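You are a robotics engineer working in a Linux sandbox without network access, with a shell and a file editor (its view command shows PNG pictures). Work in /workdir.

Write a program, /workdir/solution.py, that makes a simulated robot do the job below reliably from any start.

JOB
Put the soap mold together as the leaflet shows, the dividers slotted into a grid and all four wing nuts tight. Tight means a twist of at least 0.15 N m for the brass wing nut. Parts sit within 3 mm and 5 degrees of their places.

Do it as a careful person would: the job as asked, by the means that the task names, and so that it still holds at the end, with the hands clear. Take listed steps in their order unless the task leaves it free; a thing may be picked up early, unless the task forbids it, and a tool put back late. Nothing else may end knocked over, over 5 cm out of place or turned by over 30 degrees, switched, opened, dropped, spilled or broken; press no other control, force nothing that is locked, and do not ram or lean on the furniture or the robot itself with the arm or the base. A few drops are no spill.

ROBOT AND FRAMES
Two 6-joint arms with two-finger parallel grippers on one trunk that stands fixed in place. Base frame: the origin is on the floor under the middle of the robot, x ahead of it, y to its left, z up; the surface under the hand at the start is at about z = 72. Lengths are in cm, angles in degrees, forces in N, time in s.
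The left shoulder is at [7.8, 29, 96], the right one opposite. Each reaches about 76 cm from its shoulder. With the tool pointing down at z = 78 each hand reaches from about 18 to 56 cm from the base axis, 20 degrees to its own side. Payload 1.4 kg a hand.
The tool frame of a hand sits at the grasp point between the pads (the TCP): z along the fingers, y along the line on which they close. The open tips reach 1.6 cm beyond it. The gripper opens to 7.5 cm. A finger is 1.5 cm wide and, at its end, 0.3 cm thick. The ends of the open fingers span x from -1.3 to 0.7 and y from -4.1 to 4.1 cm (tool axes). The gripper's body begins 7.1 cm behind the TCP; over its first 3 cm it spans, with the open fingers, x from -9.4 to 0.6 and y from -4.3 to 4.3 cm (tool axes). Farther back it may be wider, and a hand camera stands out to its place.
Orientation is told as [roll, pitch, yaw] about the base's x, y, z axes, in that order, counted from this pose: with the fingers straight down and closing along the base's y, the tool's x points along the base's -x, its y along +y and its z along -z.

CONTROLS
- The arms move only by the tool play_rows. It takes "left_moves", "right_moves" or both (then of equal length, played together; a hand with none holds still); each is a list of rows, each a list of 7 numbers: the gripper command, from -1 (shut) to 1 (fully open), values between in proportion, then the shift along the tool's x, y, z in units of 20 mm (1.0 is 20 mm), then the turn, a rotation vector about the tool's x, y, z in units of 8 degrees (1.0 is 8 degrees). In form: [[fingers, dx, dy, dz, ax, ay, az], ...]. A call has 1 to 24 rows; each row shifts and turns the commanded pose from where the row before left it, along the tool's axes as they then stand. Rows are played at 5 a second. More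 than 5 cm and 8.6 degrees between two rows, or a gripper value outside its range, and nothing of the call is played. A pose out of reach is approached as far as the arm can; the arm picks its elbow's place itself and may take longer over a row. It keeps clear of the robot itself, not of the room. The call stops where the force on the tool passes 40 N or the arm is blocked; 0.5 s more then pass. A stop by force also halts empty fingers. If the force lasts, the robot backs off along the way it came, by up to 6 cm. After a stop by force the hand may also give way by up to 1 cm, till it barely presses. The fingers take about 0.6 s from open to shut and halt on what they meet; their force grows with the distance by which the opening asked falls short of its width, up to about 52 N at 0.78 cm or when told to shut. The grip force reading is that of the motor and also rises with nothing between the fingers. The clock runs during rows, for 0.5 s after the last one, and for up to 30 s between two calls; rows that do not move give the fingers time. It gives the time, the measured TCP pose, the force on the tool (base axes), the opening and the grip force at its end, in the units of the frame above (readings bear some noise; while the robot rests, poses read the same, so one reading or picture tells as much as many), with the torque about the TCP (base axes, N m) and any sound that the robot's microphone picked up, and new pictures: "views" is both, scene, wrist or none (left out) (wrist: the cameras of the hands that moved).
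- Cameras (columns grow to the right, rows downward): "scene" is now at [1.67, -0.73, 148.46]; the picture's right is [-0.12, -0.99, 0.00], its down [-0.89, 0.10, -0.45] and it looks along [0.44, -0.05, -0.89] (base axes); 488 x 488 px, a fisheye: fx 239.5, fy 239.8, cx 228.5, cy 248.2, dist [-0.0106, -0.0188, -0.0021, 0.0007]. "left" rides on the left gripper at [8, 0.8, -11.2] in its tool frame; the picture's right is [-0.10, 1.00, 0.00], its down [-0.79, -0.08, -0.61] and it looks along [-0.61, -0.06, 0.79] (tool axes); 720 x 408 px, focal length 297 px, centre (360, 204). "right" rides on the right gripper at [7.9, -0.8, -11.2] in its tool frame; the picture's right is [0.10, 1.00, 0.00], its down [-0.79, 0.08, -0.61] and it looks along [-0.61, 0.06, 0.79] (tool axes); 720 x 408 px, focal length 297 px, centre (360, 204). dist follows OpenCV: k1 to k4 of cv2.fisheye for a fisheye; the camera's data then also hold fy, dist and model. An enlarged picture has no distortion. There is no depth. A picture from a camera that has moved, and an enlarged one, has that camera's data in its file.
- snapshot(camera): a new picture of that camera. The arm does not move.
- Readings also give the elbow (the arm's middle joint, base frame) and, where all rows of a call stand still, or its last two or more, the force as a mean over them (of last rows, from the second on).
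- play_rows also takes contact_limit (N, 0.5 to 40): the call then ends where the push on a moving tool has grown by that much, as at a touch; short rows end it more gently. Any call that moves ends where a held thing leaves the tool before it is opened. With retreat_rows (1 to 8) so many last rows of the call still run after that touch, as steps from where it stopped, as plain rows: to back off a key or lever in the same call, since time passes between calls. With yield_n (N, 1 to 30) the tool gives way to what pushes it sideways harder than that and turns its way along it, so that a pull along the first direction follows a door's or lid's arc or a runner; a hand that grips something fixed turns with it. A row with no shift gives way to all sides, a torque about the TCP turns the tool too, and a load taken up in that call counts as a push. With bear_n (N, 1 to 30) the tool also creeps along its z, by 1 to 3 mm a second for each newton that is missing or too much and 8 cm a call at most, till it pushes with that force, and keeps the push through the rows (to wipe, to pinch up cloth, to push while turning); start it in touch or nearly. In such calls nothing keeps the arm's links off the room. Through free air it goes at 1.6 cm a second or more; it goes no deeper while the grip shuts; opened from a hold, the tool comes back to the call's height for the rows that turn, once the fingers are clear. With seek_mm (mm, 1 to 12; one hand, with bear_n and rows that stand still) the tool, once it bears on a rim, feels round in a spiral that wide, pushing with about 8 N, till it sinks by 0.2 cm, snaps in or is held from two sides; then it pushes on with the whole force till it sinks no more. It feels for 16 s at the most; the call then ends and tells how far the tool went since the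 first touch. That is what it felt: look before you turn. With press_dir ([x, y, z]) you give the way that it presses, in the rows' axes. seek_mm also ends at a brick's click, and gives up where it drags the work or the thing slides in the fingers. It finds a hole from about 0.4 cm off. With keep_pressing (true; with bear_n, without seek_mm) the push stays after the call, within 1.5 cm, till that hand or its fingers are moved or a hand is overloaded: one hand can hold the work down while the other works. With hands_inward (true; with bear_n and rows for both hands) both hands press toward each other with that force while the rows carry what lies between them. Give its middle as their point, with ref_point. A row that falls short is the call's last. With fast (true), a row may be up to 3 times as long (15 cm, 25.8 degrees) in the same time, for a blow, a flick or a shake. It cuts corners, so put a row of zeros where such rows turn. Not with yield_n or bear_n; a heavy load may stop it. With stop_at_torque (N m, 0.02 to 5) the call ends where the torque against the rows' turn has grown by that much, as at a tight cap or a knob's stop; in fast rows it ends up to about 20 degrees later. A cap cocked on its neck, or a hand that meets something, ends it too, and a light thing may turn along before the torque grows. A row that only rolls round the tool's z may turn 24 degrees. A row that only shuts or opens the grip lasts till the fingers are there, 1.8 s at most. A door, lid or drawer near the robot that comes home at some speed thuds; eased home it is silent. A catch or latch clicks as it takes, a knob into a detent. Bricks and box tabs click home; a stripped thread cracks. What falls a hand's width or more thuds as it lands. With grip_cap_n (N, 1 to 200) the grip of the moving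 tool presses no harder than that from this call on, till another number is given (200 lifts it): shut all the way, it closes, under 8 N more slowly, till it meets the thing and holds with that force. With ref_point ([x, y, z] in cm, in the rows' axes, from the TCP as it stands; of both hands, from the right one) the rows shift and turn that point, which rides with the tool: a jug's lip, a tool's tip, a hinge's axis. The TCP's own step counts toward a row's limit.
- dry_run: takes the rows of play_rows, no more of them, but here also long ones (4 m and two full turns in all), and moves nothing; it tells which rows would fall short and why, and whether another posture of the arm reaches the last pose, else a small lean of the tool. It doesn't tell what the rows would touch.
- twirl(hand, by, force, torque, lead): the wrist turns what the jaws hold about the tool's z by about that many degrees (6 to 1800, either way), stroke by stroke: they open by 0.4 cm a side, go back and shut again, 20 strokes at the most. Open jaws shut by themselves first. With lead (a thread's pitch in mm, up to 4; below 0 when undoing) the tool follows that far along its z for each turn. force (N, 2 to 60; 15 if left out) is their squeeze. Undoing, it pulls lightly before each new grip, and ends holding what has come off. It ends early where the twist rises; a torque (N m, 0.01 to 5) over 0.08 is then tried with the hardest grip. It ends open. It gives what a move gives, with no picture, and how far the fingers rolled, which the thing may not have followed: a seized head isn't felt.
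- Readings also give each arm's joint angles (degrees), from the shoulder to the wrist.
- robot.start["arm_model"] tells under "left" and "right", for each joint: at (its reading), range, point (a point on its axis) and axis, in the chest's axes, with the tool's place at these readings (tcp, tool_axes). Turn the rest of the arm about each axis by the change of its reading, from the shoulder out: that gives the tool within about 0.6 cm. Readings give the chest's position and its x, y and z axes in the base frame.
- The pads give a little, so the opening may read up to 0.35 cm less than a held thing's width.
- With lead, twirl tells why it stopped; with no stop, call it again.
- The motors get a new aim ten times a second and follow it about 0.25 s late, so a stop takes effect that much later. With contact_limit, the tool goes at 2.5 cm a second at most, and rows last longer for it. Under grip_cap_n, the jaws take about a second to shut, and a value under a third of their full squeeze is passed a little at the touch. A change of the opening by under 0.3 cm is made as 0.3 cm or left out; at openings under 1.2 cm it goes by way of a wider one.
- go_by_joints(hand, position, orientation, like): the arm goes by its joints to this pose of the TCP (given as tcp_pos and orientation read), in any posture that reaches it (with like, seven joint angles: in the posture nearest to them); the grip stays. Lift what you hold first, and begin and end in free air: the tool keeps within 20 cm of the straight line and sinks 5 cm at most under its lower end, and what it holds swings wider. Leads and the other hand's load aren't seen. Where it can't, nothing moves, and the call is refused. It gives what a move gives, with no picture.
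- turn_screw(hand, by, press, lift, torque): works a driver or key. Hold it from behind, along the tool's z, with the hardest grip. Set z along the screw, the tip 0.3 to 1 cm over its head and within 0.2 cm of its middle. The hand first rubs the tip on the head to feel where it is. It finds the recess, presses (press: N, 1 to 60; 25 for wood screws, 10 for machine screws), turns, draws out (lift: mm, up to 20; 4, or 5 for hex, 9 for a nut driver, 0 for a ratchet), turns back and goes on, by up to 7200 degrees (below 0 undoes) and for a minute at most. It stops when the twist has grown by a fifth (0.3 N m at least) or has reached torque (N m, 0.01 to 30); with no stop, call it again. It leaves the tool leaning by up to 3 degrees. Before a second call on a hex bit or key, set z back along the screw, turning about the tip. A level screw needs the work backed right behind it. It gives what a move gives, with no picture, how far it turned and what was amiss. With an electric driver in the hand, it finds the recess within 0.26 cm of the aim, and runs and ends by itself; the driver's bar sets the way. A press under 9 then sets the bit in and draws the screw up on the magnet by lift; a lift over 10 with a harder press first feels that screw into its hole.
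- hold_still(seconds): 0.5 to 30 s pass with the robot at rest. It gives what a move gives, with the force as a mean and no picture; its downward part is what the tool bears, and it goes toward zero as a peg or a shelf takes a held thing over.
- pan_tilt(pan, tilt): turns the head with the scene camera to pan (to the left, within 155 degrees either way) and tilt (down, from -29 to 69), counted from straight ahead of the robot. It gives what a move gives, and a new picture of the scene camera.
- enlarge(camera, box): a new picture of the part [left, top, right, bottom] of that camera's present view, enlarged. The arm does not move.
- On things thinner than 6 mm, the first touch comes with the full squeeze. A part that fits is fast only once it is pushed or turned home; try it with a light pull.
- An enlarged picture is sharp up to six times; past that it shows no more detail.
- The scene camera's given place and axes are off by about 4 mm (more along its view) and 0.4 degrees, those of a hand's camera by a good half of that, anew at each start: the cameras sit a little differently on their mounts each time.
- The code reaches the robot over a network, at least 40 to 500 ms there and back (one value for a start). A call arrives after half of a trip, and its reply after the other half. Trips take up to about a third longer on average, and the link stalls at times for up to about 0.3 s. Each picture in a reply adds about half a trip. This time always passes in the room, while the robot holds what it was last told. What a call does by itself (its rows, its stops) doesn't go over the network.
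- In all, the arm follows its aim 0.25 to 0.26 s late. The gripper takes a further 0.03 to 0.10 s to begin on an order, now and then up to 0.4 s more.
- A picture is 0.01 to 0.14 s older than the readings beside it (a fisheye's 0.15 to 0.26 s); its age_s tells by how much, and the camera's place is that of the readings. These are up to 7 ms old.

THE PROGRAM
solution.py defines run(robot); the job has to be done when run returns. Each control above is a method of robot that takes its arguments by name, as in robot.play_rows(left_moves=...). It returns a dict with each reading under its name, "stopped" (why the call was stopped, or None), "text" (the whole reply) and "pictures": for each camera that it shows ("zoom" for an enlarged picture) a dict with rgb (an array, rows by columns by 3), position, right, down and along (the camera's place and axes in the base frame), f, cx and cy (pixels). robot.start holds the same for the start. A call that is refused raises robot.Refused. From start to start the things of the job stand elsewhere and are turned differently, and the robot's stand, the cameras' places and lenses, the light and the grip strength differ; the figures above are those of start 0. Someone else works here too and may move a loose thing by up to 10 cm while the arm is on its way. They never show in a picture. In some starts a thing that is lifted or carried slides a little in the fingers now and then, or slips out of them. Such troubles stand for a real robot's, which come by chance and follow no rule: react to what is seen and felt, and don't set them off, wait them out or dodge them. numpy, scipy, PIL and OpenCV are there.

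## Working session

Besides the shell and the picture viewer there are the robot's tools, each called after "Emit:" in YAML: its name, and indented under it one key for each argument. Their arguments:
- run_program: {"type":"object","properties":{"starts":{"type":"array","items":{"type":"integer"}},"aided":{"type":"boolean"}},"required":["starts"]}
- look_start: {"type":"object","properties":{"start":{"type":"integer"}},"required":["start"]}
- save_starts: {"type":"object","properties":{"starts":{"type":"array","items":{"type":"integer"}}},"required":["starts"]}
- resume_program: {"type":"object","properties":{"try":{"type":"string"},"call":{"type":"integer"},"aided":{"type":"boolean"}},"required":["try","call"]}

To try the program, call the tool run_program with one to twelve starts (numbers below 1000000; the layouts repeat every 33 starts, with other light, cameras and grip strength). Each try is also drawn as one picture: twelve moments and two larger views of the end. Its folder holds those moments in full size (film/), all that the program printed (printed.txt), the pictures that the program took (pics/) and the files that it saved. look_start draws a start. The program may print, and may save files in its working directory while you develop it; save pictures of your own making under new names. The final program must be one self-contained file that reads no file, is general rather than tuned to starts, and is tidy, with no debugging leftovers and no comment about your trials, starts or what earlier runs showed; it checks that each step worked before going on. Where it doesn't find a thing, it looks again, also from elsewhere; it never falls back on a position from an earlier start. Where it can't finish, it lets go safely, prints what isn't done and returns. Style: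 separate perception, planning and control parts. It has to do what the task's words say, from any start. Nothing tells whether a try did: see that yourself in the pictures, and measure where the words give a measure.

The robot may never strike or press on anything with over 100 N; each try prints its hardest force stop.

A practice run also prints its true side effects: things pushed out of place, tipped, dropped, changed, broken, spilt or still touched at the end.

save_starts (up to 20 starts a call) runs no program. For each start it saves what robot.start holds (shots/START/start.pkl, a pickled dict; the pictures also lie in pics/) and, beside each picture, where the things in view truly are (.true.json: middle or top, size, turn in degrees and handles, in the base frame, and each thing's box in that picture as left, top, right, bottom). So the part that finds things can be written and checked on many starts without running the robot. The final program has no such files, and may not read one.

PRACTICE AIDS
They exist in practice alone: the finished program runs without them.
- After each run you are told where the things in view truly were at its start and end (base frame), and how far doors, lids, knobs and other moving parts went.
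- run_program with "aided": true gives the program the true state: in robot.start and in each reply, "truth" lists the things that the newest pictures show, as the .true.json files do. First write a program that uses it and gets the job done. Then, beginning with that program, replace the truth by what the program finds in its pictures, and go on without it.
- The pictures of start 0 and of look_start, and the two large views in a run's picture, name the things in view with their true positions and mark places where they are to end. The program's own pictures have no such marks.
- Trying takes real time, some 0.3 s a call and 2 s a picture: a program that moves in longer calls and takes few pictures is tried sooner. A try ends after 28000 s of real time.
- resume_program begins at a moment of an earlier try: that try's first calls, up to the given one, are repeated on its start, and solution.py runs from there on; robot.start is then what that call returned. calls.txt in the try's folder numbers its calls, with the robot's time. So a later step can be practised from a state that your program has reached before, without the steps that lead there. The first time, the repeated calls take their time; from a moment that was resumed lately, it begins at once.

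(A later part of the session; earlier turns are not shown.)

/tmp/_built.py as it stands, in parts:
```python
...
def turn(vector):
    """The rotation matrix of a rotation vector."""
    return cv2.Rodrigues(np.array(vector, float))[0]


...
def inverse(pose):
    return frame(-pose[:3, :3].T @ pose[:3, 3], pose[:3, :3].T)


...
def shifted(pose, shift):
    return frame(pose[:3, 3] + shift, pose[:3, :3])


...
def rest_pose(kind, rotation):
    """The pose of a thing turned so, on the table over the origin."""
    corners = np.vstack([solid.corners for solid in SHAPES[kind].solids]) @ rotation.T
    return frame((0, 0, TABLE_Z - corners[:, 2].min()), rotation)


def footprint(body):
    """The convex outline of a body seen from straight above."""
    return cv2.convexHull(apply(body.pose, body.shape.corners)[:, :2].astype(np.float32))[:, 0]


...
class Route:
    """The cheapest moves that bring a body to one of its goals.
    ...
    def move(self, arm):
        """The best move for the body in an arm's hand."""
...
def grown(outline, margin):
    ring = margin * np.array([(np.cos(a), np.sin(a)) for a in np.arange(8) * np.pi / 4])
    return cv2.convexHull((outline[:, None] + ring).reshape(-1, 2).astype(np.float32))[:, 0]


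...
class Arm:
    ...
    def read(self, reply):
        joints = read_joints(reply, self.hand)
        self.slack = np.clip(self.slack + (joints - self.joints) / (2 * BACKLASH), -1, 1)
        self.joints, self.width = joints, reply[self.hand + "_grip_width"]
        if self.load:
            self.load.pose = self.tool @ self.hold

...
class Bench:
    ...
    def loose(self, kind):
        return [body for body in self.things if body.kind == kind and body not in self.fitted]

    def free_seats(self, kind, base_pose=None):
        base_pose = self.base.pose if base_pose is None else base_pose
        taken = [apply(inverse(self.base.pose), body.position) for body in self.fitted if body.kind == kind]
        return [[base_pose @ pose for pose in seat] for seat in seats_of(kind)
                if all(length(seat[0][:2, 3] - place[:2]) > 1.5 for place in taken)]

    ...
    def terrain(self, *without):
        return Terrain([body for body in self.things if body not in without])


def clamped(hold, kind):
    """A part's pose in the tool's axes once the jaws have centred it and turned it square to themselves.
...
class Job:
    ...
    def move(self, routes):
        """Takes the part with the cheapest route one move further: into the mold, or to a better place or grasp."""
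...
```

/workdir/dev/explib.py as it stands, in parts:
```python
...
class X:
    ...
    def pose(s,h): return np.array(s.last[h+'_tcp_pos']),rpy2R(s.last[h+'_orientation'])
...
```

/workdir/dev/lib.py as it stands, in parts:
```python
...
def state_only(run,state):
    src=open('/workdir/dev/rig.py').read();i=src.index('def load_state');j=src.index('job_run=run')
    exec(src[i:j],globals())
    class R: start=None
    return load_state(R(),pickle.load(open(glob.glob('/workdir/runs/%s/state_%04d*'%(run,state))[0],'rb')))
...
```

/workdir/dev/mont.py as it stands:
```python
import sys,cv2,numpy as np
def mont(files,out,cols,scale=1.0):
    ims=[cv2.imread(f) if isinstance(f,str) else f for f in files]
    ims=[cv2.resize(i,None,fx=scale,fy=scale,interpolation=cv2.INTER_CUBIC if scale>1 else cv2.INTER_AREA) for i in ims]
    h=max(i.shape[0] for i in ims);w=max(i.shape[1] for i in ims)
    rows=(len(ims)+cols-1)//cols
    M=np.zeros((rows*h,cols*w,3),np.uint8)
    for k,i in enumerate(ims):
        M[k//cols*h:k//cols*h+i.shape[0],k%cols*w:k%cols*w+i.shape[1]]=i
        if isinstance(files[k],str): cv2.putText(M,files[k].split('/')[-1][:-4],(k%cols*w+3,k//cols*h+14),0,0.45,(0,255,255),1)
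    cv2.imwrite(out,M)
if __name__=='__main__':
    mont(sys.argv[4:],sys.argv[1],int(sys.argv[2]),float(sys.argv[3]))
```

```bash
cd /workdir; cat > /tmp/t4.py <<'E'
exec(open('/workdir/dev/lib.py').read())
def ground(f,px,z):
    d=json.load(open(f));r=np.array(d['along'])+(px[0]-d['cx'])/d['f']*np.array(d['right'])+(px[1]-d['cy'])/d['f']*np.array(d['down'])
    p=np.array(d['position']);return p+r*(z-p[2])/r[2]
f='/workdir/runs/060_start124/pics/224_zoom.json'
a=ground(f,(83/.6,(397-293)/.6),73.4);b=ground(f,(149/.6,(450-293)/.6),73.4);print(a,b)
rig,bench=state_only('056_start91',144)
print([(x.kind,x.position) for x in bench.fitted])
body=bench.loose('short wall')[0]
yaw=np.arctan2(*(b-a)[1::-1])
for flip in (0,1):
  for rev in (4.0,50.0):
    Route.REVERSING=rev
    body.pose=shifted(rest_pose('short wall',turn(Z*(yaw+flip*np.pi))@turn(X*-np.pi/2)),np.r_[(a+b)[:2]/2,0])
    body.setbacks=[]
    route=Route(rig.arms,body,sum(bench.free_seats('short wall'),[]),bench.terrain(body),None,[grown(footprint(bench.base),3)])
    cost,pick=route.pick()
    print('flip',flip,'rev',rev,'groove side z',(-body.pose[2,1]).round(1),'cost',round(cost,2),pick.arm.hand,pick.grasp[:3,3],pick.grasp[:3,2])
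    arm=pick.arm;arm.load=body;arm.hold=inverse(pick.grasp)
    for _ in range(4):
        route=Route(rig.arms,body,sum(bench.free_seats('short wall'),[]),bench.terrain(body),None,[grown(footprint(bench.base),3)])
        m=route.move(arm);print('   ',arm.hand,m.purpose,round(m.cost,2),None if m.grasp is None else (m.grasp[:3,3],m.grasp[:3,2]))
        arm.load=arm.hold=None
        if m.purpose!='pass':break
        arm=[x for x in rig.arms if x is not arm][0];arm.load=body;arm.hold=clamped(inverse(m.grasp),body.kind)
    arm.load=arm.hold=None
E
python3 /tmp/t4.py
```

```text
[ 37.82 -35.58  73.4 ] [ 26.95 -45.49  73.4 ]
[('long wall', array([42.49,  0.12, 76.9 ])), ('long wall', array([26.08, -0.3 , 76.9 ])), ('short wall', array([ 34.66, -11.39,  76.9 ]))]
flip 0 rev 4.0 groove side z 1.0 cost 3.9 right [ 6.11 -1.33  0.  ] [-0.26  0.97 -0.  ]
    right pass 3.39 (array([-1.94,  0.  ,  1.6 ]), array([ 0.34,  0.  , -0.94]))
    left fit 0.31 None
flip 0 rev 50.0 groove side z 1.0 cost 3.9 right [ 6.11 -1.33  0.  ] [-0.26  0.97 -0.  ]
    right pass 3.39 (array([-1.94,  0.  ,  1.6 ]), array([ 0.34,  0.  , -0.94]))
    left fit 0.31 None
flip 1 rev 4.0 groove side z 1.0 cost 3.91 right [ 5.95 -1.25  0.  ] [ 0.  1. -0.]
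    right pass 3.44 (array([-1.94,  0.  ,  1.6 ]), array([ 0.34,  0.  , -0.94]))
    left fit 0.31 None
flip 1 rev 50.0 groove side z 1.0 cost 3.91 right [ 5.95 -1.25  0.  ] [ 0.  1. -0.]
    right pass 3.44 (array([-1.94,  0.  ,  1.6 ]), array([ 0.34,  0.  , -0.94]))
    left fit 0.31 None
```

```bash
cd /workdir; sed -n 172,200p runs/060_start124/calls.txt | awk '{printf "%s:%s:%s ", $1,$2,substr($4,1,4)}'; echo; ls runs/060_start124/film; grep -n "def identify_fallen" -A40 dev/src/c_vision3.py; grep -n "def level_pose" -A10 dev/src/*.py
```

```text
172:357.3:snap 173:363.4:play 174:364.6:play 175:365.9:play 176:367.6:play 177:369.1:play 178:370.4:play 179:370.6:snap 180:370.9:enla 181:373.6:play 182:373.8:snap 183:374.1:enla 184:376.8:play 185:377.9:play 186:379.2:play 187:382.0:play 188:383.1:play 189:387.8:play 190:388.0:enla 191:388.3:enla 192:388.6:enla 193:390.2:enla 194:394.6:play 195:394.8:snap 196:397.4:play 197:397.5:snap 198:408.6:play 199:408.8:snap 200:409.0:enla 
00_0s.png
01_80s.png
02_130s.png
03_216s.png
04_348s.png
05_479s.png
06_738s.png
07_958s.png
08_1187s.png
09_1463s.png
10_1713s.png
11_2017s.png
111:def identify_fallen(views, kind, known, table, terrain, near):
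112-    """The part that best explains views from several sides, and the quality of its fit."""
113-    evidence = [Evidence(view, kind, known, table) for view in views]
114-    middles, areas = surface_patches(SHAPES[kind])
115-    poses = likely_poses(evidence, kind, terrain, near)[:8] + rack_slots(kind, known)
116-    rated = []
117-    for pose, flip in itertools.product(poses, (np.eye(4), HALF_ROLL)[:1 + (kind != "bar")]):
118-        for free in (False, True)[not is_level(pose):]:
119-            body = Body(kind, pose @ flip)
120-            if kind in REVERSIBLE and body.pose[2, 2] < 0:
121-                body.pose = body.pose @ END_OVER_END
122-            match = fit(views, [body], [tumbling(body) if free else sliding([body], 0.3, 1.5)], known, 2, gap=4.0)
123-            worth = sum(e.worth(apply(body.pose, middles), areas @ body.pose[:3, :3].T) for e in evidence)
124-            rated.append((match.quality() - 0.04 * free - 0.03 * (body.pose[2, 2] < -0.5), worth, body))
125-    enough = max(0.3 * max([worth for _, worth, _ in rated], default=0), 12)
126-    return max(((quality * ramp(worth, 0, enough), body) for quality, worth, body in rated),
127-               key=lambda pair: pair[0], default=(0, None))
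128-
129-
130-def rack_slots(kind, known):
131-    """The poses in the racks that a divider may have fallen back into."""
132-    racks = [body for body in known if body.kind in RACK_HOMES and body.kind == kind.replace("divider", "rack")]
133-    return [rack.pose @ home for rack in racks for home in RACK_HOMES[rack.kind]
134-            if all(length(body.position - apply(rack.pose, home[:3, 3])) > 1 for body in known)]
135-
136-
dev/src/c_vision2.py:193:def level_pose(body):
dev/src/c_vision2.py-194-    """A body's pose; for a nut on its side, with its wings rolled level."""
dev/src/c_vision2.py-195-    if not lies(body) or body.pose[2, 2] < -0.3:
dev/src/c_vision2.py-196-        return body.pose
dev/src/c_vision2.py-197-    return frame(body.position, turn(Z * np.arctan2(body.pose[0, 2], -body.pose[1, 2])) @ NUT_LYING)
dev/src/c_vision2.py-198-
dev/src/c_vision2.py-199-
dev/src/c_vision2.py-200-def is_level(pose):
dev/src/c_vision2.py-201-    """Whether a part stands or lies square on something flat."""
dev/src/c_vision2.py-202-    return np.abs(pose[..., 2, 1:3]).max(-1) > 0.99999
dev/src/c_vision2.py-203-
```

```bash
cd /workdir && md5sum solution.py dev/bak/solution_060.py && wc -l solution.py && python3 -c "import ast;ast.parse(open('solution.py').read());print('parses')" && grep -nE "open\(|pickle|np\.load|imread|truth|imwrite|\.save\(" solution.py | head; ls
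```

```text
6c22f809fa9fd95454bc24bb55d5bd4b  solution.py
6c22f809fa9fd95454bc24bb55d5bd4b  dev/bak/solution_060.py
3629 solution.py
parses
__pycache__
dev
pics
runs
shots
solution.py
start0
```

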